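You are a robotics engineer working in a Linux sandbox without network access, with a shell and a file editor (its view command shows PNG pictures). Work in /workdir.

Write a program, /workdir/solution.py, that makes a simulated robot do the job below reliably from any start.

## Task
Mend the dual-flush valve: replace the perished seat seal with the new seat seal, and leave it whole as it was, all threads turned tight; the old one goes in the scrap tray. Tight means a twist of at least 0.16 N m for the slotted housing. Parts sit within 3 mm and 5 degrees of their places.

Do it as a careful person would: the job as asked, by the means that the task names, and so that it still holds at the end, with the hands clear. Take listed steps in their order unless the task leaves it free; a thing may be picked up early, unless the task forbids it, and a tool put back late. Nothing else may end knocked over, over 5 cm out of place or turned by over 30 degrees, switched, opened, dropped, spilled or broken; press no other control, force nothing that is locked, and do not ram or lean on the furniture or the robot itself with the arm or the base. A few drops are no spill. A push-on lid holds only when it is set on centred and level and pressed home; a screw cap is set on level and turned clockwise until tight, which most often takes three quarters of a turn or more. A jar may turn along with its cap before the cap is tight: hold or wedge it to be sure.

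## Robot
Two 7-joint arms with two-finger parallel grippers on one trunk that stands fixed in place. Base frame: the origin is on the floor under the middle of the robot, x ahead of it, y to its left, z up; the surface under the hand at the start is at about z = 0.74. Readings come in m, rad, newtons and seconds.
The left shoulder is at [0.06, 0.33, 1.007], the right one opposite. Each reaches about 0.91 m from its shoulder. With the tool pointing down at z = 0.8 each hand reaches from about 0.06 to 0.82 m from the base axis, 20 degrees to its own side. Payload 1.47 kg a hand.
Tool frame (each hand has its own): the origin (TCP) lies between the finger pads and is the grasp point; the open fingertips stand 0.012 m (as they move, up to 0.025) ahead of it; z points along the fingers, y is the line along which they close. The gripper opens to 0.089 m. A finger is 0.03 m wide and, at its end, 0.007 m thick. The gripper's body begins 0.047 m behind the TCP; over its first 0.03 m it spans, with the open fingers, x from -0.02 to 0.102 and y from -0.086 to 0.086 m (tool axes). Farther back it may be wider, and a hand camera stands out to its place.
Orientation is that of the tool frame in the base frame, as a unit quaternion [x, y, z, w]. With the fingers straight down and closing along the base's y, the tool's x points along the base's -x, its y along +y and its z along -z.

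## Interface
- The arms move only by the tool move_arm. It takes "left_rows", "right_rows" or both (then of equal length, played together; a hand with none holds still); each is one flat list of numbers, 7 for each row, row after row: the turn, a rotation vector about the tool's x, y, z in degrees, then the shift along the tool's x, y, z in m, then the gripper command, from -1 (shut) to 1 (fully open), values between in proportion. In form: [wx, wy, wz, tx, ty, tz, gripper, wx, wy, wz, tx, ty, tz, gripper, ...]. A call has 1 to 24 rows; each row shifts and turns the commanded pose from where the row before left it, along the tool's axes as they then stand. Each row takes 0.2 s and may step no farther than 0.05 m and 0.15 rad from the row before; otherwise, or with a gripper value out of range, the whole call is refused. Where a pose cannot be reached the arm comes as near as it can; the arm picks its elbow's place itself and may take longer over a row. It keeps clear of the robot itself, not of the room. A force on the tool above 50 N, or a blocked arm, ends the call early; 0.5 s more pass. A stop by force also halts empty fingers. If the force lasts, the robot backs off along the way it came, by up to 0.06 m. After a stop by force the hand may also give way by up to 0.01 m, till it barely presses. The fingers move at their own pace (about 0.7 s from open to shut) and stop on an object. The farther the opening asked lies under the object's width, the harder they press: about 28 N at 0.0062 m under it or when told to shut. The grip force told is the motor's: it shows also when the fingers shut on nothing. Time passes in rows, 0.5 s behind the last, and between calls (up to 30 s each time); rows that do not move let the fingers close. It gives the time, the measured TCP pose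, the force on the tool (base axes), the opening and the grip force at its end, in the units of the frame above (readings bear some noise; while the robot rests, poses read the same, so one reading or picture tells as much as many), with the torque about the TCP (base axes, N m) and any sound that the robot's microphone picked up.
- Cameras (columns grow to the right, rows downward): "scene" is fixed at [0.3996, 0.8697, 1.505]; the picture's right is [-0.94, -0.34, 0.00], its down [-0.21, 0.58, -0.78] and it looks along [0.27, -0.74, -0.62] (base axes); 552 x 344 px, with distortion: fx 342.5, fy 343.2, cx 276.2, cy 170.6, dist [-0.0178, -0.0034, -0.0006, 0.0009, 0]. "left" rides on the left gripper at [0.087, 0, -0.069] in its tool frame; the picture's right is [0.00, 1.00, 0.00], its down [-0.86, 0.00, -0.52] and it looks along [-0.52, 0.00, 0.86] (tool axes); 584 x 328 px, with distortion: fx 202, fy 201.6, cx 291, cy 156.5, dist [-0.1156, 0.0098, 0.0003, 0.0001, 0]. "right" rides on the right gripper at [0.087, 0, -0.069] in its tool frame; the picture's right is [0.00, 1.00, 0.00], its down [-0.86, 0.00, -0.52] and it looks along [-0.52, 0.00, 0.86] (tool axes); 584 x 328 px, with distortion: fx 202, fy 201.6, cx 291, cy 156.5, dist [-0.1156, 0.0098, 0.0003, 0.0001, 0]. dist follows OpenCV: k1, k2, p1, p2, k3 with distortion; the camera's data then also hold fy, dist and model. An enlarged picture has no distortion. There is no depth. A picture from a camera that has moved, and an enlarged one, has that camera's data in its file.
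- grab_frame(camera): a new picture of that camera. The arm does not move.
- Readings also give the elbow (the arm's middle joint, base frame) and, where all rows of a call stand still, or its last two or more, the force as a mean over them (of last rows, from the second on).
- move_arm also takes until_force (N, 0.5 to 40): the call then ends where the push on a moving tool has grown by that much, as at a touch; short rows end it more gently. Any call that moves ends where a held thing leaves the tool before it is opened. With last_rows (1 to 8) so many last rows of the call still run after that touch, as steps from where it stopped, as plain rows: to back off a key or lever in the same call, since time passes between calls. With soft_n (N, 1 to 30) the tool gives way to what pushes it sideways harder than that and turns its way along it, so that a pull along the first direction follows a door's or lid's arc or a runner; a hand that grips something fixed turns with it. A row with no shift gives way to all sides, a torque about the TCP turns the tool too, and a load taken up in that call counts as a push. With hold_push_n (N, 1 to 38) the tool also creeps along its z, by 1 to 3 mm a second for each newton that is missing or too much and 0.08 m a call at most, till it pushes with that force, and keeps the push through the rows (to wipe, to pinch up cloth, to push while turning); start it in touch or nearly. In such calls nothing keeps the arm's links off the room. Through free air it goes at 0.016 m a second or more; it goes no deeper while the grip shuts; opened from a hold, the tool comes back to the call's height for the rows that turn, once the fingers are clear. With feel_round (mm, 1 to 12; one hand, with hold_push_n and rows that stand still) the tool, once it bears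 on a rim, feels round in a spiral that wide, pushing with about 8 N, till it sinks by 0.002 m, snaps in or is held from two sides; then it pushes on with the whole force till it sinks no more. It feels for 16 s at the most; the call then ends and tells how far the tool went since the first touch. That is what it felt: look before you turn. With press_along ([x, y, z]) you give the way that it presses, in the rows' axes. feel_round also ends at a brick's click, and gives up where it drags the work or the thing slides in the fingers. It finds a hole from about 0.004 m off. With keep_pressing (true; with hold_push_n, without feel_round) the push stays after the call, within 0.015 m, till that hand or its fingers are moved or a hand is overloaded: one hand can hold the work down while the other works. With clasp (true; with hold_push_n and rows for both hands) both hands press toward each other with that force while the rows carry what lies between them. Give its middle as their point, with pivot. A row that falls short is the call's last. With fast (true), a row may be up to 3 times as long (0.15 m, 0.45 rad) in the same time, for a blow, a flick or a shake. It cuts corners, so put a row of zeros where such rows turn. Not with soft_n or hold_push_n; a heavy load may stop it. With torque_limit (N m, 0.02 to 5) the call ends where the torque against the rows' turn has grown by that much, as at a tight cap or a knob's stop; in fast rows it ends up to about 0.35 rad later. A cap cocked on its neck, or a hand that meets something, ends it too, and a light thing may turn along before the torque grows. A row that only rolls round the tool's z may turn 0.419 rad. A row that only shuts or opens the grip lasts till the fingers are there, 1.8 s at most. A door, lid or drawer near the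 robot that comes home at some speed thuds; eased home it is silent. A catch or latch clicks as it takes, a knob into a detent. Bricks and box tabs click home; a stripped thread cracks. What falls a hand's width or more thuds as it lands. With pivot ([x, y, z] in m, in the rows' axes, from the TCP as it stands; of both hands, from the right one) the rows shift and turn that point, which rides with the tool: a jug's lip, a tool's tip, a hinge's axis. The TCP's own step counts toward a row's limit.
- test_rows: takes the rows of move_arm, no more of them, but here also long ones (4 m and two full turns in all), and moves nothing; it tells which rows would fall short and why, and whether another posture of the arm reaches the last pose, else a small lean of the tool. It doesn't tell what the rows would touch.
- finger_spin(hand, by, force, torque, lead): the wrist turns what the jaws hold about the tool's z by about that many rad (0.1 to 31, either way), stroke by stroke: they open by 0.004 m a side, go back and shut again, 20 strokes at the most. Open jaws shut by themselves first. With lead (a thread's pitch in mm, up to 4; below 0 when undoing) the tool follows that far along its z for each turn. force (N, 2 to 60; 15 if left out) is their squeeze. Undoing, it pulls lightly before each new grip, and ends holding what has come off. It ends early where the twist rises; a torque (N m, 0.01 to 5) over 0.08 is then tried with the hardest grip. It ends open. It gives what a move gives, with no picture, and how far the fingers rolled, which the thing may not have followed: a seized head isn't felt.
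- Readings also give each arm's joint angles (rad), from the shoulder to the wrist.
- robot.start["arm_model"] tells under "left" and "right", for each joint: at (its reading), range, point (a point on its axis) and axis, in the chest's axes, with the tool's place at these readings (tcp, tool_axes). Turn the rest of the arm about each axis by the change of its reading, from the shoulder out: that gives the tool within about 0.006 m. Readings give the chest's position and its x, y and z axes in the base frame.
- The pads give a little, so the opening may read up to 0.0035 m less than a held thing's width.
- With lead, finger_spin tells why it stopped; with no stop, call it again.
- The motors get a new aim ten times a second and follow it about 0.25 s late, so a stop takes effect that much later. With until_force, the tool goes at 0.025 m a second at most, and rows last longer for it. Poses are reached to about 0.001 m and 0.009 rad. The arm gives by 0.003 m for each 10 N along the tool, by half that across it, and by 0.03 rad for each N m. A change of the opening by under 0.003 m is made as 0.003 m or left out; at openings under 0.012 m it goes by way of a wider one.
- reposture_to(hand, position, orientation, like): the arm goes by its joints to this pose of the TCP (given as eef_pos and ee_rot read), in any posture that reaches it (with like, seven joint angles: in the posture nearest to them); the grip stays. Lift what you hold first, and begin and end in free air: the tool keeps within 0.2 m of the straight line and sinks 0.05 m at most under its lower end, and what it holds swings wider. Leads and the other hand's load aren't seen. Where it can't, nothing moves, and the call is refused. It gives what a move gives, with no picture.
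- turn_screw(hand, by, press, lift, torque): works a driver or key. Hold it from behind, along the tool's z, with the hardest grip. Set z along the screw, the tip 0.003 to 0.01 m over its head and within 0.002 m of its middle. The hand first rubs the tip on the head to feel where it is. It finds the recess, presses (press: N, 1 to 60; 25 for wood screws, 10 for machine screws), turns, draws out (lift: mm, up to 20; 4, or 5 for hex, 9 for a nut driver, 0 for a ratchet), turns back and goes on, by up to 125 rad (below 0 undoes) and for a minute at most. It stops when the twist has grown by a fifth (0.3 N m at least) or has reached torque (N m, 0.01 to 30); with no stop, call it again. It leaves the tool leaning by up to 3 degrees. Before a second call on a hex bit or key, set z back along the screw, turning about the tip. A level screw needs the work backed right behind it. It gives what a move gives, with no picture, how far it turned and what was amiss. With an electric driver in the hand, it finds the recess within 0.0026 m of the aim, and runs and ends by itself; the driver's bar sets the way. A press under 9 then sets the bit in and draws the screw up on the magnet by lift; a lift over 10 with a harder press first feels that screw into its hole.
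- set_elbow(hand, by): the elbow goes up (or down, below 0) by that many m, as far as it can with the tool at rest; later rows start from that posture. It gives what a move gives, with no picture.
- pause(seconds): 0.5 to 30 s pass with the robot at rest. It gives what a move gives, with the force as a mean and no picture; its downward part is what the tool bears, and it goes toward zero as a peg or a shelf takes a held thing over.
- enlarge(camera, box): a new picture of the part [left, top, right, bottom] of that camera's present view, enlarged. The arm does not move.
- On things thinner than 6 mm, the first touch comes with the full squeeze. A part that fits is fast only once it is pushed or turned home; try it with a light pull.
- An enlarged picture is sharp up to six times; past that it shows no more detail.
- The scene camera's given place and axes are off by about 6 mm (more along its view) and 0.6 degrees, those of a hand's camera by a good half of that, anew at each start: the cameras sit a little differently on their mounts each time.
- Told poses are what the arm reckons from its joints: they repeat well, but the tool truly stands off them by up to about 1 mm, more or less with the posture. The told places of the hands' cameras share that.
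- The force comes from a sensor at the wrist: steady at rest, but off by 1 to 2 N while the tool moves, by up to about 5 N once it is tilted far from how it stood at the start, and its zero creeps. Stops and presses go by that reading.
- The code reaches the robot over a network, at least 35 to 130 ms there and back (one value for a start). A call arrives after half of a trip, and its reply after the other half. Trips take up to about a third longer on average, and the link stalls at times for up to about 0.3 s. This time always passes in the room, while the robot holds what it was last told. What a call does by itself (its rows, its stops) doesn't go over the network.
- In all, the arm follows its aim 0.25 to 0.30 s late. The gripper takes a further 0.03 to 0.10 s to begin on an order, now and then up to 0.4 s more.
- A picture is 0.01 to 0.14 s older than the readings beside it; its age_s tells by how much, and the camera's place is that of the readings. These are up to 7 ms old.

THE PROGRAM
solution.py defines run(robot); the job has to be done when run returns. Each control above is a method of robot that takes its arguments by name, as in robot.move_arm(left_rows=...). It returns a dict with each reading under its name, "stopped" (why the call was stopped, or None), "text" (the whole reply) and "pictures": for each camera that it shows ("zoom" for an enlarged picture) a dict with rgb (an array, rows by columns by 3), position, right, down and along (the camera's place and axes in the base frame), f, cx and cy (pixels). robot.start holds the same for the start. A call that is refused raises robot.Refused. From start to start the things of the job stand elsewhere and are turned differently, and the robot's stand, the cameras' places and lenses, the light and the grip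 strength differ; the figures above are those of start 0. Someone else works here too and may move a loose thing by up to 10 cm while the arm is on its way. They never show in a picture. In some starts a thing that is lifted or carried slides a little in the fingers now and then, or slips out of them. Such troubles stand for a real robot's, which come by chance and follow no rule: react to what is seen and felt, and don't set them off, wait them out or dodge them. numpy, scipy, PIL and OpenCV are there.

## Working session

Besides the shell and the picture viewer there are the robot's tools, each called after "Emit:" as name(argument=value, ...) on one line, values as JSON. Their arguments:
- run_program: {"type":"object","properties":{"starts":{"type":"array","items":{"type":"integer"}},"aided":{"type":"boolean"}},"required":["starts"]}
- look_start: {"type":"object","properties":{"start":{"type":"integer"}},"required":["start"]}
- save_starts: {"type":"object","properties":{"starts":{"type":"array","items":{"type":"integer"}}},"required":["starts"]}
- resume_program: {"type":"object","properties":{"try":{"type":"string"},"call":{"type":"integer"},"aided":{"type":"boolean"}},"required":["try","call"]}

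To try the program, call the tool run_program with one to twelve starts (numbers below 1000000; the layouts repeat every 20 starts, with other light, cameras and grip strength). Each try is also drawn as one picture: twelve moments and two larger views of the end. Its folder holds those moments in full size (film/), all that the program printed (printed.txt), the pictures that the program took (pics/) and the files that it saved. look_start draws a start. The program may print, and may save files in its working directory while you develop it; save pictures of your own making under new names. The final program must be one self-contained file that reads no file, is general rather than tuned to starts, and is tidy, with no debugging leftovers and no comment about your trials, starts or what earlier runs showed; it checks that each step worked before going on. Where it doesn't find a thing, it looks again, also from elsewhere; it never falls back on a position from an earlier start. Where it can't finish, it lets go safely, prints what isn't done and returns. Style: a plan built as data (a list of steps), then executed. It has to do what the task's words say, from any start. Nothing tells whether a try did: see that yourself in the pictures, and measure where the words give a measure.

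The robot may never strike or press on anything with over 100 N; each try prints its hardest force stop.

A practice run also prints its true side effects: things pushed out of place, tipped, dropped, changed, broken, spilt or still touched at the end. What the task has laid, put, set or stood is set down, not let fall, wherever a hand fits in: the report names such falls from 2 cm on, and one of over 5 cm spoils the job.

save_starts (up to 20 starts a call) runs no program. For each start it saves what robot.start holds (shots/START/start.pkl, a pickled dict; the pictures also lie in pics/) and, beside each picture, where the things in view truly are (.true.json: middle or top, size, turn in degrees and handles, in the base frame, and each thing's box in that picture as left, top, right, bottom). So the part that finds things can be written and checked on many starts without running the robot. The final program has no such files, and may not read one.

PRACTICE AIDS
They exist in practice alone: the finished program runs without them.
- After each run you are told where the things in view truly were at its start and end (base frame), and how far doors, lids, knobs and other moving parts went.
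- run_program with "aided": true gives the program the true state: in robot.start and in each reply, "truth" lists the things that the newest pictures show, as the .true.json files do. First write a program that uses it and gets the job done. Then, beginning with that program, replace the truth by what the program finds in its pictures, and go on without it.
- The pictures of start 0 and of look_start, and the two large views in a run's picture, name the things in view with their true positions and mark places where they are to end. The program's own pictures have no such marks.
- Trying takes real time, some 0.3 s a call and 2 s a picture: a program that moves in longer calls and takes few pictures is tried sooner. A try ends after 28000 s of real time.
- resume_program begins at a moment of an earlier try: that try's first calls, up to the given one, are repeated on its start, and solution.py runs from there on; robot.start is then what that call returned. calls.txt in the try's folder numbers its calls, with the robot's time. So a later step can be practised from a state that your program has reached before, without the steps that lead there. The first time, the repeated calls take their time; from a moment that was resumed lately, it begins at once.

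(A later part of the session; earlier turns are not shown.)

```bash
cd /workdir; ls; ls dev; wc -l dev/p1.py dev/p2.py; cat dev/mk.sh; cat dev/p1.py
```

```text
__pycache__
dev
lay.py
m.png
m1.png
m2.png
pics
runs
shots
solution.py
start0
calls.py
collect.py
e1.py
e10.py
e11.py
e2.py
e3.py
e4.py
e5.py
e6.py
e7.py
e8.py
e9.py
ep.py
jo.py
joints.py
lib.py
lm.py
logmont.py
main.py
mk.sh
mkr.py
mkx.py
mont.py
moved.py
off.py
p1.py
p1_v1.py
p1_v2.py
p2.py
p2_v1.py
p2_v2.py
slides.py
st.py
sub.py
t1.py
t10.py
t11.py
t12.py
t2.py
t3.py
t4.py
t5.py
t6.py
t7.py
t8.py
t9.py
v1.py
v2.py
v3.py
v4.py
vis.py
wrap.py
x1.py
x2.py
x3.py
x4.py
x5.py
x6.py
x7.py
x8.py
x9.py
xh.py
  473 dev/p1.py
 1094 dev/p2.py
 1567 total
cd /workdir; cat dev/p1.py dev/p2.py > dev/main.py; if [ "$1" = final ]; then cp dev/main.py solution.py; else cat dev/main.py dev/wrap.py > solution.py; fi; python3 -m py_compile solution.py && echo ok
"""Mend a dual-flush valve: strip it, swap its seat seal and build it up again.

Every loose part is a ring or a cup on the valve's upright tube. The hand carries each one leaning
forward and pinched near the fingers' lowest corner, so that the gripper's body passes the tube
and its camera sees the part side on. Parts are found by colour and then measured by laying their
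outlines on the edges of the picture. Only the housing's thread is worked from above.
"""
import functools
import math
from dataclasses import dataclass, field

import cv2
import numpy as np
from scipy.ndimage import gaussian_filter1d
from scipy.spatial.transform import Rotation

# ---------------------------------------------------------------- geometry

UP = np.array([0.0, 0.0, 1.0])
UPSIDE_DOWN = np.diag([-1.0, 1.0, -1.0])


def unit(v):
    return v / np.maximum(np.linalg.norm(v, axis=-1, keepdims=True), 1e-12)


def spin(rotvec):
    return Rotation.from_rotvec(rotvec).as_matrix()


def ramp(x, zero, one):
    return np.clip((x - zero) / (one - zero), 0.0, 1.0)


def apart(a, b):
    """The distance between places, heights left aside."""
    return np.linalg.norm((np.asarray(a) - b)[..., :2], axis=-1)


def at_height(points, z):
    moved = np.array(points, float)
    moved[..., 2] = z
    return moved


def turned(yaw):
    """A turn about the vertical (degrees), or one for each of several angles."""
    return spin(np.multiply.outer(np.radians(yaw), UP))


def tool_axes(yaw, lean):
    """The fingers point down, leaning forward by lean towards the heading yaw (degrees)."""
    return turned(yaw) @ spin([0, -math.radians(lean), 0]) @ UPSIDE_DOWN


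def level_axes(axes):
    """Ahead, sideways and up, for a tool whose fingers close level."""
    side = unit(axes[:, 1] * [1, 1, 0])
    return np.column_stack([np.cross(side, UP), side, UP])


def lattice(*spans):
    """All combinations of the (first, last, step) spans, one to a row."""
    ticks = [np.arange(first, last + step / 2, step) for first, last, step in spans]
    return np.stack(np.meshgrid(*ticks, indexing="ij"), -1).reshape(-1, len(spans))


@dataclass
class Fix:
    """Where a thing is: its origin, its axes, and the share of its edges that a picture bears out."""
    base: np.ndarray
    axes: np.ndarray = field(default_factory=lambda: np.eye(3))
    quality: float = 0.0
    points: int = 0         # on those edges

    @property
    def axis(self):
        return self.axes[:, 2]

    @property
    def tilt(self):
        return math.degrees(math.acos(np.clip(self.axis[2], -1, 1)))

    @property
    def on_end(self):
        return abs(self.axis[2]) > 0.96


@dataclass(frozen=True)
class Shape:
    """Coaxial drums (radius, bottom, top, rounding below, rounding above).

    A rounding of None marks an end that runs on into something else and so has no edge.
    Given the radii of the bores at both ends, it shows the edges within its outline too."""
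    drums: tuple
    bores: tuple = ()

    @property
    def radius(self):
        return max(drum[0] for drum in self.drums)

    @property
    def height(self):
        return max(drum[2] for drum in self.drums)

    def middle(self, fix):
        return fix.base + self.height / 2 * fix.axis

    def sole(self, axis):
        """How far its lowest point lies under its middle when its axis points this way."""
        across = math.sqrt(max(0.0, 1 - axis[2] ** 2))
        return max(drum[0] * across + (self.height / 2 - level) * axis[2] for drum in self.drums for level in drum[1:3])

    def footing(self, fix):
        """The point under its middle, at the height of its lowest point."""
        return self.middle(fix) - self.sole(fix.axis) * UP

    def resting(self, footing, axes):
        """Its base when it rests on this footing."""
        return footing + self.sole(axes[:, 2]) * UP - self.height / 2 * axes[:, 2]

    def edges(self, base, axes, eye, count=14):
        """Points on the outline seen from eye, their tangents, their outward sides, which are in sight."""
        axis, base = axes[:, 2], np.asarray(base, float)[..., None, :]
        height = np.sum((eye - base) * axis, -1, keepdims=True)
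        across = eye - base - height * axis
        span = np.maximum(np.linalg.norm(across, axis=-1, keepdims=True), 1e-9)
        near, side = across / span, np.cross(axis, across / span)
        steps = ((np.arange(count) + 0.5) / count)[:, None]
        found = []

        def radial(angle):
            return np.cos(angle) * near + np.sin(angle) * side

        def add(points, tangents, outward, swell=0.0):
            normals = unit(np.cross(tangents, points - eye))
            normals *= np.where(np.sum(normals * outward, -1, keepdims=True) < 0, -1, 1)
            found.append((points + swell * normals, tangents + 0 * points, normals))

        for radius, low, high, soft_low, soft_high in self.drums:
            limb = np.arccos(np.minimum(radius / span, 1.0))
            near_arc, far_arc = (2 * steps - 1) * limb, limb + steps * 2 * (np.pi - limb)
            for level, soft, sign in ((low, soft_low, -1), (high, soft_high, 1)):
                if soft is not None:
                    facing = (height - level) * sign / span
                    out = radial(np.where(facing > 0, far_arc, near_arc))
                    add(base + (radius - soft) * out + (level - sign * soft) * axis,
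                        np.cross(axis, out), out + sign * axis, soft)
                    if self.bores and soft < 0.001 and np.all(facing > 0.2):
                        out = radial(near_arc)
                        add(base + (radius - soft / 2) * out + (level - sign * soft / 2) * axis, np.cross(axis, out), out)
            if high - low > 0.002:
                levels = np.linspace(low + (soft_low or 0), high - (soft_high or 0),
                                     2 + min(count, int((high - low) * count / 0.04)))
                for out in (radial(limb), radial(-limb)):
                    add(base + radius * out + (levels[1:, None] + levels[:-1, None]) / 2 * axis, axis, out)
        for bore, level, sign in zip(self.bores, (0.0, self.height), (-1, 1)):
            if bore and np.all((height - level) * sign > 0.2 * span):
                out = radial(np.concatenate([steps, steps + 1]) * np.pi)
                add(base + bore * out + level * axis, np.cross(axis, out), -out)
        points, tangents, normals = (np.concatenate(group, -2) for group in zip(*found))
        return points, tangents, normals, ~self.hides(points + 0.0005 * normals - base, axis, eye - base)

    def hides(self, points, axis, eye):
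        """Which of the points one of the drums hides from eye."""
        hidden = np.zeros(points.shape[:-1], bool)
        if len(self.drums) == 1:
            return hidden
        rays = eye - points
        rise, level = rays @ axis + 1e-12, points @ axis
        flat_points, flat_rays = points - level[..., None] * axis, rays - rise[..., None] * axis
        closest = -np.sum(flat_points * flat_rays, -1) / np.sum(flat_rays ** 2, -1)
        for radius, low, high, soft_low, soft_high in self.drums:
            soft = 0.3 * max(soft_low or 0, soft_high or 0)
            ends = (np.array([low + soft, high - soft]) - level[..., None]) / rise[..., None]
            enter, leave = np.maximum(ends.min(-1), 0), ends.max(-1)
            within = flat_points + np.clip(closest, enter, leave)[..., None] * flat_rays
            hidden |= (leave > enter) & (np.linalg.norm(within, axis=-1) < radius - soft)
        return hidden


@dataclass(frozen=True)
class Squashed:
    """A rubber shape pressed to a share of its width along its y."""
    shape: Shape
    share: float

    def edges(self, base, axes, eye, count=14):
        stretch = axes @ np.diag([self.share ** -0.5, self.share, 1]) @ axes.T
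        origin = np.asarray(base)[..., None, :]
        points, tangents, normals, seen = self.shape.edges(base, axes, origin + (eye - origin) @ np.linalg.inv(stretch), count)
        return origin + (points - origin) @ stretch, unit(tangents @ stretch), unit(normals @ np.linalg.inv(stretch)), seen


class OpenFingers:
    """The straight edges of the wide open fingers as their own camera sees them, in the tool's axes."""
    # Each edge of the finger on the +y side: its two ends and its outward side, in mm.
    LINES = np.array([[[14.5, 52.6, 9.0], [14.5, 52.6, -3.5], [0, 1, 0]],
                      [[14.5, 53.4, -7.0], [14.5, 53.4, -16.0], [0, 1, 0]],
                      [[14.5, 47.2, 10.7], [14.5, 50.7, 10.7], [0, 0, 1]],
                      [[10.0, 44.75, 10.8], [-10.0, 44.75, 10.8], [0, -1, 0]],
                      [[-14.5, 44.4, 6.0], [-14.5, 44.4, -22.0], [0, -1, 0]]]) / 1000

    def edges(self, base, axes, eye, count=10):
        lines = np.concatenate([self.LINES, self.LINES * [1, -1, 1]]) @ axes.T
        first, last, outward = np.repeat(lines, count, 0).transpose(1, 0, 2)
        steps = np.tile(np.linspace(0, 1, count), len(lines))[:, None]
        points = np.asarray(base)[..., None, :] + first + steps * (last - first)
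        normals = unit(np.cross(last - first, points - eye))
        normals *= np.where(np.sum(normals * outward, -1, keepdims=True) < 0, -1, 1)
        return points, unit(last - first) + 0 * points, normals, np.ones(points.shape[:-1], bool)


# ---------------------------------------------------------------- pictures

GAMMA = 2.2
# Each colour: its hue's middle and half width (degrees), its least and most saturation.
COLOURS = {"blue": (217, 20, 0.40, 2.0), "yellow": (48, 14, 0.45, 2.0), "green": (132, 25, 0.34, 2.0),
           "red": (2, 11, 0.42, 2.0), "orange": (16, 9, 0.45, 2.0), "brown": (32, 22, 0.22, 0.66)}


def sample(image, uv):
    """The image's values at an array of pixel places."""
    flat = uv.reshape(-1, 2).astype(np.float32)
    padded = np.resize(flat, (len(flat) // 1024 + 1, 1024, 2))
    values = cv2.remap(image, padded, None, cv2.INTER_LINEAR, borderMode=cv2.BORDER_REPLICATE)
    return values.reshape(-1, *image.shape[2:])[:len(flat)].reshape(*uv.shape[:-1], *image.shape[2:])


class View:
    """A picture, with the place and the axes (right, down, along) of its camera."""

    def __init__(self, picture, eye=None, axes=None):
        self.picture, self.rgb = picture, picture["rgb"].astype(np.float32)
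        self.eye = np.array(picture["position"]) if eye is None else eye
        self.axes = np.column_stack([picture[k] for k in ("right", "down", "along")]) if axes is None else axes
        self.focal = np.array([picture["f"], picture.get("fy", picture["f"])])
        self.middle = np.array([picture["cx"], picture["cy"]])
        self.lens = picture.get("dist", np.zeros(5))
        self.size = np.array(self.rgb.shape[1::-1])
        self.grain = max(1.0, picture["f"] / 260)  # pixels to the finest step worth looking at
        self.smooth = cv2.GaussianBlur(self.rgb, (0, 0), 0.6 * self.grain)
        self.tint = functools.lru_cache(self.tint)

    def project(self, points):
        local = (np.asarray(points) - self.eye) @ self.axes
        x, y = np.moveaxis(local[..., :2] / np.maximum(local[..., 2:], 1e-3), -1, 0)
        k1, k2, p1, p2, k3 = self.lens
        r2 = np.minimum(x * x + y * y, 6.0)
        k = 1 + r2 * (k1 + r2 * (k2 + r2 * k3))
        bent = [x * k + 2 * p1 * x * y + p2 * (r2 + 2 * x * x), y * k + 2 * p2 * x * y + p1 * (r2 + 2 * y * y)]
        return np.stack(bent, -1) * self.focal + self.middle

    def shows(self, uv, margin=2):
        return np.all((uv >= margin) & (uv <= self.size - 1 - margin), axis=-1)

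    def tint(self, colour):
        """How well each pixel suits a colour, from 0 to 1."""
        hue, saturation, value = np.moveaxis(cv2.cvtColor(self.smooth / 255, cv2.COLOR_RGB2HSV), -1, 0)
        if colour in ("grey", "table"):
            red, green, blue = np.moveaxis(np.log(self.smooth + 3), -1, 0)
            greenness = green - (red + blue) / 2
            bare = (greenness > 0.1) & (saturation < 0.33) & (value > 0.18)
            usual = float(np.median(greenness[bare])) if bare.mean() > 0.05 else 0.16
            likeness = (ramp(greenness, usual - 0.035, usual - 0.085) * ramp(greenness, -0.12, -0.06)
                        if colour == "grey" else ramp(np.abs(greenness - usual), 0.09, 0.06))
            return likeness * ramp(saturation, 0.38, 0.3) * ramp(value, 0.12, 0.2)
        middle, width, least, most = COLOURS[colour]
        return (ramp(np.abs((hue - middle + 180) % 360 - 180), width + 3, width - 3) * ramp(value, 0.02, 0.06)
                * ramp(saturation, least - 0.08, least + 0.08) * ramp(saturation, most + 0.05, most - 0.05))


def match(view, shape, colour, bases, axes=np.eye(3), slack=0.002):
    """The one of the bases at which the shape stands out best, by colour or else by plain contrast."""
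    image, scores = view.tint(colour) if colour else view.smooth, []

    def change(points, way):
        return sample(image, view.project(points - slack * way)) - sample(image, view.project(points + slack * way))

    for some in np.array_split(bases, len(bases) // 1500 + 1):
        points, tangents, normals, seen = shape.edges(some, axes, view.eye, 8)
        step = change(points, normals)
        if not colour:
            step = ramp(np.linalg.norm(step, axis=-1) - np.linalg.norm(change(points, tangents), axis=-1), 4, 30)
        counted = seen & view.shows(view.project(points + slack * normals))
        scores.append(np.sum(step * counted, -1) / np.maximum(counted.sum(-1), 0.7 * seen.sum(-1)))
    scores = np.concatenate(scores)
    close = (scores > scores.max() - 0.03) & (np.linalg.norm(bases - bases[scores.argmax()], axis=1) < 4 * slack)
    return Fix(bases[close].mean(0), axes, float(scores.max()))


def feel_edges(view, points, tangents, reach):
    """For each model point: its pixel, its normal, how far along that the picture's edge lies, its weight."""
    uv = view.project(points)
    along = unit(view.project(points + 1e-4 * tangents) - uv)
    out = along[:, ::-1] * [1, -1]
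    steps = np.arange(-int(2 * reach + 8), int(2 * reach + 8) + 1) * 0.5
    grid = steps[None, :, None, None] * out[:, None, None] + np.array([[-1], [0], [1]]) * along[:, None, None]
    profile = sample(view.rgb, uv[:, None, None] + view.grain * grid).mean(2)
    # An edge is chosen as the eye would see it, but placed in linear light, where blur doesn't shift it.
    strength, sharp = (2 * np.linalg.norm(gaussian_filter1d(values, 1.4, axis=1, order=1), axis=-1)
                       for values in (profile, (profile / 255) ** GAMMA))
    peaks = (strength >= np.roll(strength, 1, 1)) & (strength > np.roll(strength, -1, 1)) & (np.abs(steps) <= reach)
    merit = peaks * np.sqrt(strength) * np.exp(-0.5 * (steps / (0.6 * reach)) ** 2)
    each, best = np.arange(len(uv)), np.clip(merit.argmax(1), 2, len(steps) - 3)
    weight = ramp(strength[each, best], 1.5, 6.0) * (merit.max(1) > 0)
    best += np.argmax([sharp[each, best + k] for k in (-1, 0, 1)], 0) - 1
    before, peak, after = (sharp[each, best + k] for k in (-1, 0, 1))
    fine = np.clip(0.5 * (before - after) / np.minimum(before - 2 * peak + after, -1e-9), -0.7, 0.7)
    return uv, out, steps[best] + 0.5 * fine, weight


def fit(view, shape, guess, shifts, turns=(0, 0, 0), prior=None):
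    """Shift and turn a shape until its edges lie on those of the picture.

    shifts (m) and turns (degrees) tell how far it may lie from the prior, along the prior's axes."""
    prior = prior or guess
    spread = np.maximum(np.r_[shifts, np.radians(turns)], 1e-7)
    frame, base, axes, quality = prior.axes, guess.base, guess.axes, 0.0
    for reach in (4, 3, 2.5, 2, 1.5, 1.5):
        points, tangents, _, seen = shape.edges(base, axes, view.eye)
        seen &= view.shows(view.project(points), 3 * view.grain)
        if seen.sum() < 10:
            return Fix(base, axes)
        points = points[seen]
        uv, out, miss, weight = feel_edges(view, points, tangents[seen], reach)
        moves = list(frame.T) + [np.cross(turn, points - base) for turn in frame.T]
        slope = np.stack([np.sum((view.project(points + 1e-5 * move) - uv) * out, -1) for move in moves], -1)
        slope *= spread / (1e-5 * view.grain)
        twist = Rotation.from_matrix(axes @ frame.T).as_rotvec()
        off, step = np.r_[(base - prior.base) @ frame, twist @ frame] / spread, np.zeros(6)
        for width in np.array([0.7, 0.45, 0.3, 0.25]) * reach:
            trust = weight / (1 + ((miss - slope @ step) / width) ** 2) ** 2
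            step = np.linalg.solve(slope.T @ (slope * trust[:, None]) + np.eye(6), slope.T @ (trust * miss) - off)
        quality = float(np.mean(weight * (np.abs(miss - slope @ step) < 0.8)))
        base, axes = base + frame @ (step * spread)[:3], spin(frame @ (step * spread)[3:]) @ axes
    return Fix(base, axes, quality, len(points))


def best_fit(view, shape, guess, shifts, turns=(0, 0, 0), prior=None):
    """The best of several fits begun a little apart, since a highlight can draw one astray."""
    nudges = np.array([[0, 0, 0], [0, 0, 0.002], [0, 0, -0.002], [0.003, 0, 0], [-0.003, 0, 0]])
    fits = [fit(view, shape, Fix(guess.base + guess.axes @ nudge, guess.axes), shifts, turns, prior or guess)
            for nudge in nudges]
    return max(fits, key=lambda found: found.quality - 0.03 * (found is not fits[0]))


# ---------------------------------------------------------------- the valve's parts

@dataclass(frozen=True)
class Part:
    name: str
    colour: str
    shape: Shape
    seat: float            # the height of its bottom on the valve, from the tube's top
    width: float           # where it is pinched
    pinch: float           # the height of the fingers' lowest corner over its bottom
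    bores: tuple           # the radii of its openings below and on top
    grip: float = 0.0      # the opening asked for to hold it; the fingers shut fully on all but rubber
    rights: float = 16     # the tilt (degrees) from which it surely falls back on its bottom

    @property
    def opening(self):
        return 2 * self.shape.radius + 0.017

    @property
    def grey(self):
        return self.colour == "grey"

    @property
    def rubber(self):
        return self.grip > 0

    @property
    def one_way(self):
        """Whether its ends differ, so that it can be upside down."""
        return len(self.shape.drums) > 1 or self.bores[0] != self.bores[1]

    @property
    def ends(self):
        """Its axes on either end, as far as they differ."""
        return [np.eye(3), UPSIDE_DOWN] if self.one_way else [np.eye(3)]

    def tilted(self, tilts, step):
        """Its axes at these tilts, pointing every way, as far as they differ (degrees)."""
        return [turned(yaw) @ spin([0, math.radians(tilt), 0]) for tilt in tilts for yaw in range(0, 360, step)
                if self.one_way or (tilt, yaw) < (90, 180)]

    @property
    def bored(self):
        return Shape(self.shape.drums, self.bores)

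    def flipped(self, fix):
        """The pose with its ends changed over."""
        return Fix(fix.base + self.shape.height * fix.axis, fix.axes @ UPSIDE_DOWN, fix.quality)

    def leans(self, fix):
        """Whether it is tipped off its end or its side by enough to matter."""
        return abs((fix.tilt + 45) % 90 - 45) > min(10, 0.4 / self.shape.height)


def drum(radius, height, rounding=0.0005):
    return Shape(((radius, 0.0, height, 0.0005, rounding),))


CAP = Part("top cap", "blue", drum(0.0155, 0.022, 0.003), -0.016, 0.031, 0.002, (0.0117, 0.0))
COLLAR = Part("stop collar", "yellow", drum(0.019, 0.018), -0.054, 0.038, 0.0015, (0.012, 0.012))
HOUSING = Part("slotted housing", "grey", Shape(((0.029, 0.034, 0.12, None, 0.0055), (0.0296, 0.0, 0.018, 0.0, None))),
               -0.169, 0.058, 0.078, (0.026, 0.0125))
RING = Part("ballast ring", "grey", drum(0.018, 0.012), -0.094, 0.036, 0.0015, (0.0125, 0.0125))
FLOAT = Part("half-flush float", "green", drum(0.0225, 0.04), -0.134, 0.045, 0.008, (0.012, 0.012))
DISC = Part("lift disc", "red", Shape(((0.023, 0.0, 0.006, 0.0005, 0.0005), (0.016, 0.006, 0.016, None, 0.0005))),
            -0.150, 0.032, 0.0075, (0.012, 0.012), rights=71)
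OLD_SEAL = Part("perished seat seal", "brown", drum(0.024, 0.008), -0.158, 0.048, -0.006, (0.015, 0.015), 0.027)
NEW_SEAL = Part("new seat seal", "orange", drum(0.024, 0.008), -0.158, 0.048, -0.006, (0.015, 0.015), 0.034)

TUBE = Shape(((0.011, -0.03, 0.0, None, 0.0005),))
TUBE_MOUTH = Shape(TUBE.drums, (0.0, 0.009))
VALVE_HEAD = Shape(((0.0155, -0.016, 0.006, 0.0005, 0.003), (0.011, -0.036, -0.016, None, None),
                    (0.019, -0.054, -0.036, 0.0005, 0.0005)))
RING_FACE = Shape(((0.018, 0.0115, 0.012, 0.0, 0.0),), (0.0, 0.0125))   # its sides only mirror their surroundings
TRAY = drum(0.07, 0.035, 0.003)

TABLE = 0.74
TUBE_HEIGHT = 0.239     # of its top over the table
PLATE = 0.018           # of the stand's plate
PEDESTAL = 0.016        # of the new seal's bottom
THREAD_PITCH = 0.0025
THREAD_TURN = 735       # degrees from tight to free
STROKE = 245            # degrees that the wrist turns the housing in one grip
TIGHT = 0.27            # N m


# ---------------------------------------------------------------- making out a lying part

def guess_at(view, part, footings, axes, slack):
    """The one of the footings on which a part with these axes stands out best."""
    shape, bases = part.shape, part.shape.resting(footings, axes)
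    if len(bases) > 2000:
        radius, _, top = shape.drums[0][:3]
        probes = [axes @ [0, radius - 0.004, top - 0.002], shape.height / 2 * axes[:, 2] + (radius - 0.003) * UP]
        spots = view.project(bases[:, None] + probes)
        liking = np.max(sample(view.tint(part.colour), spots) * view.shows(spots), -1)
        bases = bases[np.argsort(-liking)[:int(np.clip(np.sum(liking > 0.3), 1, 16000))]]
    if part is RING and abs(axes[2, 2]) > 0.8:
        return match(view, RING_FACE, None, bases, axes, 0.002)
    return match(view, shape, part.colour, bases, axes, slack + 0.03 * shape.height * (abs(axes[2, 2]) < 0.99))


def guesses(view, part, footings, poses, slack):
    """A guess for each of the poses, the best first."""
    return sorted((guess_at(view, part, footings, axes, slack) for axes in poses), key=lambda fix: -fix.quality)


def best_pose(view, shape, resting, tipping):
    """The pose that the picture's edges bear out best, from guesses that may only turn and others that may tip too."""
    def best(starts, tips):
        fits = [best_fit(view, shape, guess, 0.006 - 0.003 * np.abs(guess.axes[2]),
                         [10, 10, 0] if tips else 8 * np.abs(guess.axes[2])) for guess in starts if guess.quality > 0.35]
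        return max(fits, key=lambda fix: fix.points * (fix.quality - 0.5), default=Fix(np.zeros(3)))

    rests = best(resting, False)
    leans = best(tipping, True) if rests.quality < 0.72 else rests
    return leans if not resting or leans.quality > max(rests.quality + 0.1, 0.78) else rests


def make_out(view, part, footings):
    """How a part lies on one of the footings; None if the view doesn't show it there."""
    ends, sides = guesses(view, part, footings, part.ends, 0.002), guesses(view, part, footings, part.tilted([90], 10), 0.002)
    sides = sides[:2] + [part.flipped(guess) for guess in sides[:2] if part.one_way]
    aslant = guesses(view, part, footings, part.tilted([20, 40, 60, 120, 140, 160], 30), 0.002)[:4]
    found = best_pose(view, part.bored, ends + sides, aslant + sides[::2])
    return found if found.quality > 0.6 else None
```

```bash
cd /workdir; sed -n 1,560p dev/p2.py
```

```text
# ---------------------------------------------------------------- pinching

FULL_GAP = 0.0888
PAD = 0.015             # half a finger's width
WRIST = 0.247           # how far it lies behind the TCP
LEAN = 42               # degrees: the gripper's body clears the tube, and its camera the table
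LEAN_RANGE = (-68, 45)  # between these the hand can bring its fingertips down on the table
LEANS = (LEAN, -48, 32, 22, -30, 0)
SWING = 16              # degrees by which a hand heads outward, away from its wrist's stop
SWINGS = np.array([SWING, 8, 26, 36, 46, 58, 72, *range(90, 346, 15)])


def fingertips(gap):
    """How far the fingertips stand ahead of the TCP at this opening."""
    return float(np.interp(gap, [0.022, 0.036, 0.046, 0.058, 0.07, FULL_GAP],
                           [0.025, 0.0246, 0.0236, 0.0217, 0.019, 0.0123]))


def lowest_corner(axes, gap):
    """The height of the fingers' lowest corner over the TCP."""
    return axes[2, 2] * fingertips(gap) - abs(axes[2, 0]) * PAD


def hand_balls(gap):
    """Balls (x, y, z, radius) in the tool's axes that cover the fingers, the gripper's body and its camera."""
    tip, y = fingertips(gap), gap / 2
    half = np.array([[-0.01, y + 0.004, tip - 0.005, 0.006], [0.01, y + 0.004, tip - 0.005, 0.006],
                     [-0.009, y + 0.007, tip - 0.025, 0.008], [0.009, y + 0.007, tip - 0.025, 0.008],
                     [0.0, y + 0.012, -0.03, 0.016], [0.0, 0.055, -0.07, 0.026],
                     [0.087, 0.015, -0.076, 0.016], [0.087, 0.04, -0.076, 0.016],
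                     [0.045, 0.015, -0.09, 0.02], [0.0, 0.015, -0.1, 0.036], [-0.037, 0.0, -0.095, 0.02],
                     [0.0, 0.0, -0.17, 0.048]])
    return np.concatenate([half, half * [1, -1, 1, 1]])


def pinch_place(part, fix, axes, floor=0.0):
    """Where the TCP is when it pinches a part, the fingertips staying over the floor.

    A standing part is taken with the fingers' lowest corner. Any other is taken with the middle of the
    fingertips, short enough of its far end for the hand to stand it on that end."""
    height, tip, corner = part.shape.height, fingertips(part.width), lowest_corner(axes, part.width)
    if fix.tilt < 20:
        edge = np.clip(-axes[2, 0] / math.sin(math.radians(LEAN)), -1, 1) * PAD
        position = at_height(fix.base - axes @ [edge, 0, tip], fix.base[2] + part.pinch - corner)
    else:
        aslant, crosswise, along = fix.axis @ axes
        depth = min(part.pinch + 0.006 * abs(along) + PAD * abs(aslant), height + 0.002)
        level = height / 2 if abs(crosswise) > 0.7 else height - depth if along > 0.3 else depth
        position = fix.base + level * fix.axis - (tip - 0.006) * axes[:, 2]
    return at_height(position, max(position[2], floor + 0.001 - corner))


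def standoff(part, fix, axes):
    """From where the hand pinches a part to where its camera sees the part whole."""
    sole = part.shape.sole(fix.axis)
    if sole > 0.035 and abs(axes[2, 0]) > 0.1:
        return 0.01 * UP - 0.055 * unit(axes[:, 2] * [1, 1, 0])
    return (0.035 + sole / 2) * UP


def landing(part, axis):
    """The lean with which to set down a part whose axis points this way in the tool, and the part's tilt then.

    It is stood upright where the hand can lean that far, and else laid on its side."""
    if abs(axis[1]) > 0.7:
        return 20.0, 90.0
    upright = math.degrees(math.atan2(-axis[0], -axis[2]))
    lean = np.clip(upright, *LEAN_RANGE)
    if abs(upright - lean) <= part.rights:
        return lean, abs(upright - lean)
    sideways = upright - math.copysign(90, upright)
    lean = np.clip(sideways, *LEAN_RANGE)
    return lean, 90 + abs(sideways - lean)


@dataclass(frozen=True)
class Block:
    """Something to keep clear of: an upright square with this half side, grown all round by the radius."""
    place: Fix
    radius: float
    top: float
    half: float = 0.0
    hollow: bool = False

    def beside(self, points):
        """How far the points lie from it, heights left aside."""
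        over = np.abs((points - self.place.base) @ self.place.axes[:, :2]) - self.half
        distance = np.linalg.norm(np.maximum(over, 0), axis=-1) + np.minimum(over.max(-1), 0)
        return (np.abs(distance) if self.hollow else distance) - self.radius


def clearance(balls, blocks):
    """The least distance between any of the balls (x, y, z, radius) and any of the blocks."""
    gaps = [np.maximum(block.beside(balls[..., :3]), balls[..., 2] - block.top) - balls[..., 3] for block in blocks]
    return np.min(gaps, axis=(0, -1))


# ---------------------------------------------------------------- the arms

SWIFT, FAST, BRISK, SLOW = 0.0499, 0.04, 0.005, 0.0025      # m a row
REACH = 0.82            # from the shoulder, for the hand leaning forward
EASY_POSTURE = [1.2, -0.5, -0.45, 1.7, -0.25, 1.9, -2.4]
IN_REACH, OTHER_POSTURE = "every row is in reach", "another posture"


class Mishap(Exception):
    """Something went wrong that another try may put right."""


class Arm:
    """One arm with its gripper and camera. Moves are reckoned from where it last reported to be."""

    def __init__(self, robot, side):
        self.robot, self.side, self.reading = robot, side, robot.start
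        self.outward = 1 if side == "left" else -1
        chest_axes = np.array(robot.start["chest axes"])
        self.shoulder = robot.start["chest position"] + robot.start["arm_model"][side]["point"][0] @ chest_axes
        self.opening = FULL_GAP
        self.frame = robot.start["pictures"][side]
        told = View(self.frame)
        self.mount = self.axes.T @ (told.eye - self.position), self.axes.T @ told.axes

    def read(self, name):
        return np.array(self.reading[f"{self.side}_{name}"])

    @property
    def position(self):
        return self.read("eef_pos")

    @property
    def axes(self):
        return Rotation.from_quat(self.read("ee_rot")).as_matrix()

    @property
    def ahead(self):
        return level_axes(self.axes)[:, 0]

    @property
    def gap(self):
        return float(self.read("finger_gap"))

    @property
    def pressing(self):
        return self.read("gripper_force") > 0.45

    @property
    def twisted(self):
        """Whether the upper arm, the wrist or the hand is turned over from the easy posture."""
        _, _, upper_roll, _, wrist_roll, wrist_bend, hand_roll = self.read("joint angles")
        return max(upper_roll, wrist_roll, hand_roll) > 1 or wrist_roll < -1 and wrist_bend < 0.1

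    def towards(self, points):
        return unit((points - self.shoulder) * [1, 1, 0])

    def facing(self, points, lean, swing=SWING):
        x, y, _ = self.towards(points).T
        return tool_axes(np.degrees(np.arctan2(y, x)) + self.outward * swing, lean)

    def strain(self, *points):
        """How hard the worst of these places is to work at, as a distance from the shoulder."""
        distances = apart(points, self.shoulder)
        return max(*distances, *(1.17 - distances))

    def effort(self, positions, axes):
        """A cost for poses: off the easy heading, at a stretch, or so flat ahead that the wrist nears the table."""
        out, side, fingers = self.towards(positions), axes[..., 1], axes[..., 2]
        swing = self.outward * np.degrees(np.arctan2(-np.sum(side * out, -1), np.cross(out, side)[..., 2]))
        stretch = np.linalg.norm(positions - WRIST * fingers - self.shoulder, axis=-1)
        flatness = np.abs(np.sum(fingers * out, -1)) * ramp(fingers[..., 2], -0.6, -0.3)
        cost = 0.0001 * np.abs(swing - SWING) + 0.005 * (swing < 5) + 0.3 * np.maximum(stretch - 0.63, 0) + 0.06 * flatness
        return np.where(stretch < 0.71, cost, np.inf)

    def balls(self, gap, positions, axes):
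        """Balls (x, y, z, radius) that cover the hand, the wrist and the forearm in these poses."""
        hand, positions = hand_balls(gap), positions[..., None, :]
        wrist = positions - WRIST * axes[..., None, :, 2]
        forearm = wrist + 0.12 * unit(self.shoulder + 0.3 * UP - wrist)
        middles = np.concatenate([positions + hand[:, :3] @ np.swapaxes(axes, -1, -2), wrist, forearm], -2)
        return np.insert(middles, 3, np.append(hand[:, 3], [0.075, 0.06]), -1)

    def rows(self, stops, pace, turn_pace=0.13):
        rows, position, axes = [], self.position, self.axes
        for goal, goal_axes in stops:
            turn = Rotation.from_matrix(axes.T @ goal_axes).as_rotvec()
            count = max(1, math.ceil(max(np.linalg.norm(goal - position) / pace, np.linalg.norm(turn) / turn_pace)))
            for _ in range(count):
                rows.append([*np.degrees(turn / count), *((goal - position) @ axes / count)])
                axes = axes @ spin(turn / count)
            position = goal
        return rows

    def packed(self, rows):
        grip = min(1.0, 2 * self.opening / FULL_GAP - 1)
        return {f"{self.side}_rows": [float(number) for row in rows for number in (*row, grip)]}

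    def verdict(self, *stops):
        return self.robot.test_rows(**self.packed(self.rows(stops, 1.0, 1.5)))["text"]

    def reaches(self, *stops):
        return IN_REACH in self.verdict(*stops)

    def play(self, rows, **limit):
        """Run the rows; True if a limit ended them, or a report of a loss while the fingers still press on rubber."""
        for first in range(0, len(rows), 24):
            self.reading = self.robot.move_arm(**self.packed(rows[first:first + 24]), **limit)
            why = self.reading["stopped"]
            if why and limit and ("as was asked" in why or "torque" in why):
                return True
            if why and "left the tool" in why and self.opening and self.pressing:
                return True
            if why or "out of reach" in self.reading["text"]:
                raise Mishap(why or "a pose was out of reach")
        return False

    def move(self, *stops, pace=FAST):
        if self.play(self.rows(stops, pace)):
            self.play(self.rows(stops[-1:], pace))

    def shift(self, step, pace=FAST):
        self.move((self.position + step, self.axes), pace=pace)

    def feel(self, step, force, pace=BRISK):
        """Shift until done or until something pushes back with this force; True if something did."""
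        return self.play(self.rows([(self.position + step, self.axes)], pace), until_force=force)

    def creep(self, goal, force=6, pace=BRISK):
        """Go to a place close to things, along a way that should be free."""
        for _ in range(2):
            if not self.feel(goal - self.position, force, pace):
                return
        raise Mishap("something is in the hand's way")

    def roll(self, degrees, pace=20, lead=0.0, **limit):
        """Turn about the tool's z, advancing by lead for each turn; True if the limit ended it."""
        count = math.ceil(abs(degrees) / pace)
        return self.play([[0, 0, degrees / count, 0, 0, lead * degrees / count / 360]] * count if count else [], **limit)

    def wait(self, seconds):
        self.reading = self.robot.pause(seconds=seconds)

    def set_opening(self, opening):
        self.opening = opening
        for _ in range(3):
            self.reading = self.robot.move_arm(**self.packed([[0.0] * 6]))
            if "left the tool" not in (self.reading["stopped"] or ""):
                break

    def reposture(self, position, axes):
        """Go to a pose by the joints, in the easiest posture; False if there is no way there."""
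        try:
            self.reading = self.robot.reposture_to(hand=self.side, position=position.tolist(), like=EASY_POSTURE,
                                                   orientation=Rotation.from_matrix(axes).as_quat().tolist())
        except self.robot.Refused:
            return False
        return True

    def view(self, picture):
        eye, axes = self.mount
        return View(picture, self.position + self.axes @ eye, self.axes @ axes)

    def look(self, at=None, radius=None):
        """A whole picture, or an enlarged one of a ball of this radius round a point."""
        if at is not None:
            whole = self.view(self.frame)
            half = whole.size / whole.size[1] * whole.focal[0] * radius / max((at - whole.eye) @ whole.axes[:, 2], 0.05)
            if half[1] < 0.45 * whole.size[1]:
                half = np.maximum(half, whole.size / 12)
                middle = np.clip(whole.project(at), half, whole.size - half)
                box = [int(round(edge)) for edge in (*(middle - half), *(middle + half))]
                return self.view(self.robot.enlarge(camera=self.side, box=box)["pictures"]["zoom"])
        return self.view(self.robot.grab_frame(camera=self.side)["pictures"][self.side])

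    def calibrate(self):
        """Learn how the camera truly sits from where it sees its own open fingers; True if it did."""
        self.set_opening(FULL_GAP)
        eye, axes = self.mount
        picture = self.look(self.position + self.axes @ [0, 0, -0.003], 0.04).picture
        view, fingers = View(picture, eye, axes), OpenFingers()
        shifts = lattice((-0.0105, 0.0105, 0.0015), (-0.0105, 0.0105, 0.0015), (-0.015, 0.015, 0.0025)) @ axes.T
        guess = match(view, fingers, None, shifts, slack=0.001)
        found = fit(view, fingers, guess, [0.005] * 3, [0.35] * 3, Fix(np.zeros(3)))
        if found.quality > 0.7:
            self.mount = found.axes.T @ (eye - found.base), found.axes.T @ axes
        return found.quality > 0.7


# ---------------------------------------------------------------- the job

class Job:
    """What is known about the bench, and the actions that the plan is made of."""

    def __init__(self, robot):
        self.robot = robot
        self.arms = [Arm(robot, side) for side in ("left", "right")]
        self.arm = self.main = self.arms[0]
        self.calibrated = set()
        self.table = TABLE
        self.tube = self.plate = self.tray = self.board = self.bench_view = None
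        self.on_tube = {part: part.seat for part in (CAP, COLLAR, HOUSING, RING, FLOAT, DISC, OLD_SEAL)}
        self.lying = {}         # parts off the valve: where each was last seen
        self.held = self.hold = self.held_width = None  # the part in the hand, its pose in the tool, its width there
        self.spent = []         # the tool's axes in approaches that came to nothing
        self.balked = None      # the arm that last failed to get at the part sought
        self.misses = []        # places where a close look didn't show the part sought
        self.false_leads = []   # places where something else was taken for it
        self.wound = 0.0        # degrees by which the wrist is rolled over the housing

    # -------- getting about

    def safe_height(self):
        """The TCP's height at which the hand and what it holds pass over everything."""
        return self.table + TUBE_HEIGHT + 0.066 + (max(self.held.pinch, 0.0) if self.held else 0.0)

    def rise(self):
        if self.arm.position[2] < self.safe_height() - 0.005:
            self.arm.move((at_height(self.arm.position, self.safe_height()), self.arm.axes), pace=SWIFT)

    def above(self, positions):
        return at_height(positions, np.maximum(positions[..., 2], self.safe_height()))

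    def arrive(self, position, axes):
        """Go over everything to above a pose, in a posture that can go down to it; False if there is none."""
        arm, stops = self.arm, [(self.above(position), axes), (position, axes)]
        self.rise()
        verdict = arm.verdict(*stops)
        if OTHER_POSTURE in verdict or IN_REACH in verdict and arm.twisted and not self.held:
            self.untwist(position, axes)
            verdict = arm.verdict(*stops)
        if IN_REACH in verdict:
            arm.move(stops[0])
        return IN_REACH in verdict

    def travel(self, position, axes):
        if not self.arrive(position, axes):
            raise Mishap("the place is out of reach")

    def untwist(self, position, axes):
        """Go by the joints to well above a place, or short of it if it is far, in the arm's easiest posture."""
        arm = self.arm

        def aloft(position, axes):
            wrist = position - WRIST * axes[:, 2]
            back = max(apart(wrist, arm.shoulder) - 0.48, 0) * arm.towards(wrist)
            return at_height(position - back, self.safe_height() + 0.06), axes

        self.rise()
        if arm.reaches(aloft(arm.position, arm.axes)):
            arm.move(aloft(arm.position, arm.axes))
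        if not arm.reposture(*aloft(position, axes)):
            self.rest(arm)
            arm.reposture(*aloft(position, axes))
        if self.held and not self.holding():
            raise Mishap(f"the {self.held.name} has left the fingers")

    def descend(self, position):
        """Go above a place and straight down to it, gently from the height of the tallest loose part on."""
        arm, gentle = self.arm, position[2] + np.clip(self.table + 0.17 - position[2], 0.02, 0.13)
        gentle = max(gentle, self.safe_height() - 0.13) if self.held else gentle
        if arm.position[2] > gentle:
            arm.move((at_height(position, arm.position[2]), arm.axes), (at_height(position, gentle), arm.axes))
        arm.creep(position, 8)

    def rest(self, arm):
        """Put an arm away at its own side, untwisting it if that can be done."""
        position = at_height(arm.shoulder + [0.3, 0.1 * arm.outward, 0], self.table + 0.43)
        axes = arm.facing(position, 0, 25)
        if arm.position[2] < position[2] - 0.08:
            arm.move((at_height(arm.position, max(arm.position[2], self.safe_height())), arm.axes))
        straight = arm.reaches((position, axes))
        if (arm.twisted or not straight) and arm.reposture(position, axes):
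            return
        for lean in (0, LEAN):
            if arm.reaches((position, arm.facing(position, lean, 25))):
                return arm.move((position, arm.facing(position, lean, 25)))
        raise Mishap(f"the {arm.side} arm finds no way to its side")

    def use(self, arm):
        """Work with this arm from now on."""
        if arm is not self.arm:
            self.rest(self.arm)
            self.arm = arm
        for step in ([0, 0, 0], [-0.04, 0.05, 0], [0.08, 0.0, 0.0]):
            if arm not in self.calibrated:
                arm.shift(np.array(step) * [1, -arm.outward, 1])
                if arm.calibrate():
                    self.calibrated.add(arm)
        if arm not in self.calibrated:
            raise Mishap("the camera can't make out its own fingers")

    def use_best_for(self, *points):
        """Take the main arm if it reaches these places well, else the better one for all, else for the first."""
        def strain(arm, count=None):
            return arm.strain(*points[:count]) + 0.2 * (arm is self.balked)

        best = self.main if strain(self.main) < 0.78 else min(self.arms, key=strain)
        self.use(best if strain(best) < REACH else min(self.arms, key=lambda arm: strain(arm, 1)))

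    def hover(self, point):
        """Go to where the camera looks down on a point from the safe height; False if the arm can't."""
        arm = self.arm
        out, distance = arm.towards(point), apart(point, arm.shoulder)
        position = self.above(arm.shoulder * [1, 1, 0] + out * np.clip(distance - 0.1, 0.38, 0.62))
        slope = math.degrees(math.atan2(position[2] + 0.04 - point[2], (point - position) @ out + 0.1))
        return self.arrive(position, arm.facing(point, np.clip(76 - slope, 0, LEAN), 10))

    def overlook(self, point, radius=None):
        self.hover(point)
        return self.arm.look(point if radius else None, radius)

    def lookouts(self, around):
        """Views down on one point after the other, until the whole bench has been seen."""
        points = lattice((0.26, 0.74, 0.24), (-0.6, 0.6, 0.3), (self.table, self.table, 1))
        points = points[np.argsort(apart(points, around))]
        for arm in sorted(self.arms, key=lambda arm: arm is not self.arm)[:1 if self.held else 2]:
            for point in points[np.abs(apart(points, arm.shoulder) - 0.6) < 0.26]:
                self.use(arm)
                if self.hover(point):
                    yield arm.look()

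    # -------- keeping clear

    def floor(self, points):
        """The height of what things rest on at these places."""
        return self.table + (PLATE * (self.plate.beside(points) < 0) if self.plate else 0.0)

    def blocks(self, but=None):
        tube = Fix(self.tube)
        blocks = [self.plate, Block(tube, 0.057, self.table + 0.073),
                  Block(tube, 0.03 if HOUSING in self.on_tube else 0.012, self.tube[2]),
                  Block(self.tray, 0.004, self.table + 0.036, 0.063, hollow=True),
                  Block(self.board, 0.083, self.table + 0.006), Block(self.board, 0.02, self.table + PEDESTAL)]
        for part, fix in self.lying.items():
            if part is not but:
                middle, length = part.shape.middle(fix), part.shape.height * math.sin(math.radians(fix.tilt))
                blocks.append(Block(Fix(middle), math.hypot(part.shape.radius, length / 2), middle[2] + part.shape.sole(-fix.axis)))
        return blocks

    def choose(self, part, positions, axes, costs, floor):
        """Go above the best of these poses round a part, by room, reach and their own costs; gives its number."""
        blocks = [block for block in self.blocks(part) if block.top > floor + 0.003]
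        room = clearance(self.arm.balls(part.opening, positions, axes), blocks)
        cramp = np.where(room < -0.012, np.inf, 10 * np.maximum(0.002 - room, 0) - np.minimum(room, 0.02))
        costs = costs + cramp + self.arm.effort(self.above(positions), axes)
        for _ in range(16):
            repeats = sum(np.sum(axes * spent, (1, 2)) > 2.94 for spent in self.spent)
            best = int(np.argmin(costs + 0.02 * repeats))
            if costs[best] == np.inf:
                break
            self.spent.append(axes[best])
            if self.arrive(positions[best], axes[best]):
                return best
            costs[best] = np.inf
        self.balked = None if self.held else self.arm
        raise Mishap(f"the hand can't get at the place of the {part.name}")

    def free_spots(self, part):
        """Bare places on the table, and their costs: least for those near the valve that are in the way of nothing."""
        arm, blocks = self.arm, self.blocks(part)
        spots = at_height(self.tube, self.table) + lattice((-0.32, -0.08, 0.02), (-0.46, 0.46, 0.02), (0, 0, 1))
        spots = spots[np.abs(apart(spots, arm.shoulder) - 0.6) < 0.14]
        rim = self.bench_view.project(spots[:, None] + lattice((-0.06, 0.06, 0.02), (-0.04, 0.04, 0.02), (0, 0, 1)))
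        spots = spots[np.mean(sample(self.bench_view.tint("table"), rim) * self.bench_view.shows(rim), -1) > 0.85]
        if not len(spots):
            raise Mishap("no bare place on the table is to be seen")

        def hand_at(part, bases, back=0.0):
            axes = arm.facing(bases, LEAN)
            grasp = pinch_place(part, Fix(np.zeros(3)), tool_axes(0, LEAN), -1.0) - [back, 0, 0]
            return arm.balls(part.opening, bases + axes @ (grasp @ tool_axes(0, LEAN)), axes)

        seat = self.tube + OLD_SEAL.seat * UP
        visits = np.concatenate([hand_at(other, fix.base) for other, fix in self.lying.items() if other is not part]
                                + [hand_at(OLD_SEAL, self.tray.base), hand_at(OLD_SEAL, seat), hand_at(OLD_SEAL, seat, 0.06)])
        beside = apart(spots[:, None], visits[:, :3]) - part.shape.radius
        rooms = np.array([clearance(hand_at(part, spots), blocks),
                          np.min(np.maximum(beside, visits[:, 2] - self.table - part.shape.height) - visits[:, 3], -1),
                          np.min([block.beside(spots) for block in blocks], 0) - part.shape.radius - 0.035])
        wanted = 0.08 if part is HOUSING else 0.04
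        return spots, apart(spots, self.tube) + np.sum(4 * np.maximum(wanted - rooms, 0) + 40 * np.maximum(0.015 - rooms, 0), 0)

    # -------- finding things

    def bench_grid(self, z, around=None, radius=0.14, step=0.003):
        if around is None:
            return lattice((0.15, 0.95, 0.004), (-0.85, 0.85, 0.004), (z, z, 1))
        return at_height(around, z) + lattice((-radius, radius, step), (-radius, radius, step), (0, 0, 1))

    def footings(self, part, *region):
        """Places in a region of the bench on which a part may rest."""
        grid = self.bench_grid(self.table, *region)
        grid = at_height(grid, self.floor(grid))
        if self.tube is not None:
            grid = grid[apart(grid, self.tube) > 0.04]
        return np.concatenate([grid, at_height(grid, self.table + PEDESTAL)]) if part is NEW_SEAL else grid

    def spot_valve(self, view):
        """The tube's top, from a blue cap with a yellow collar under it; None if the view has none."""
        tops = self.bench_grid(self.table + TUBE_HEIGHT)
        collars = tops + (COLLAR.seat + 0.01) * UP + COLLAR.shape.radius * unit((view.eye - tops) * [1, 1, 0])
        yellow = cv2.dilate(view.tint(COLLAR.colour), np.ones((5, 5)))
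        tops = tops[sample(yellow, view.project(collars)) > 0.5]
        found = len(tops) and match(view, CAP.shape, CAP.colour, tops + CAP.seat * UP, slack=0.004)
        return found.base - CAP.seat * UP if found and found.quality > 0.55 else None

    def spot_plate(self, view):
        """The stand's plate, turned so that the bare table shows beyond its edges and not within them."""
        place, bare = at_height(self.tube, self.table + PLATE), view.tint("table")
        edge = lattice((1, 1, 1), (-0.9, 0.9, 0.1), (0, 0, 1))
        edges = np.concatenate(edge @ turned(np.arange(0, 360, 90)))

        def contrast(axes):
            outer, inner = (sample(bare, view.project(place + half * edges @ axes.T)) for half in (0.093, 0.075))
            return np.mean(outer - inner)

        return Block(Fix(place, max(turned(np.arange(0, 90, 2)), key=contrast)), 0.002, place[2], 0.08)

    def spot_tray(self, view, around=None):
        """Where the scrap tray stands; None if the view doesn't show it whole."""
        found = match(view, TRAY, "red", self.bench_grid(self.table, around, 0.16, 0.006), slack=0.02)
        points = self.bench_grid(self.table + TRAY.height / 2, found.base, 0.13, 0.002)
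        red = (sample(view.tint("red"), view.project(points)) > 0.5).astype(np.uint8).reshape(131, 131)
        count, labels = cv2.connectedComponents(cv2.morphologyEx(red, cv2.MORPH_CLOSE, np.ones((3, 3))))
        if found.quality < 0.6 or count < 2:
            return None
        tray = points[labels.ravel() == 1 + np.bincount(labels.ravel())[1:].argmax(), :2]
        middle, sides, yaw = cv2.minAreaRect((tray * 1000).astype(np.float32))
        return Fix(np.array([middle[0] / 1000, middle[1] / 1000, self.table]), turned(yaw)) if 105 < min(sides) < 175 else None

    def spot_part(self, view, part, *region):
        """Where a part lies on the bench, roughly; None if the view doesn't show it."""
        footings = self.footings(part, *region)
        for lead in self.false_leads:
            footings = footings[apart(footings, lead) > 0.025]
        for other, fix in self.lying.items():
            if other is not part:
                footings = footings[apart(footings, other.shape.middle(fix)) > other.shape.radius]
        found = guesses(view, part, footings, part.ends, 0.003)
        if found[0].quality < 0.85:
            found += guesses(view, part, footings, part.tilted([90], 20), 0.003)
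        return max((fix for fix in found if fix.quality > 0.5), key=lambda fix: fix.quality, default=None)

    def examine(self, part, rough):
        """Make out from above how a part lies; None if it is something else that lies there."""
        arm, middle, size = self.arm, part.shape.middle(rough), max(part.shape.radius, part.shape.height / 2)
        ahead, aside, _ = (middle - arm.position) @ level_axes(arm.axes)
        if not -0.1 < ahead < 0.3 or abs(aside) > 0.15:
            self.hover(middle)
        view, footings = arm.look(middle, 0.02 + 1.3 * size), self.footings(part, middle, 0.01 + 0.3 * size, 0.002)
        found = make_out(view, part, footings)
        slant = unit(view.eye - middle) @ found.axis if found else 1.0
        if part.one_way and abs(slant) < 0.3:       # seen side on, its ends look alike
            self.hover(middle + math.copysign(0.2, slant * arm.axes[:, 1] @ found.axis) * arm.axes[:, 1])
            found = make_out(arm.look(middle, 0.02 + 1.3 * size), part, footings) or found
        return found

    def first_seen(self, spot, views, what):
        for view in views:
            found = spot(view)
            if found is not None:
```

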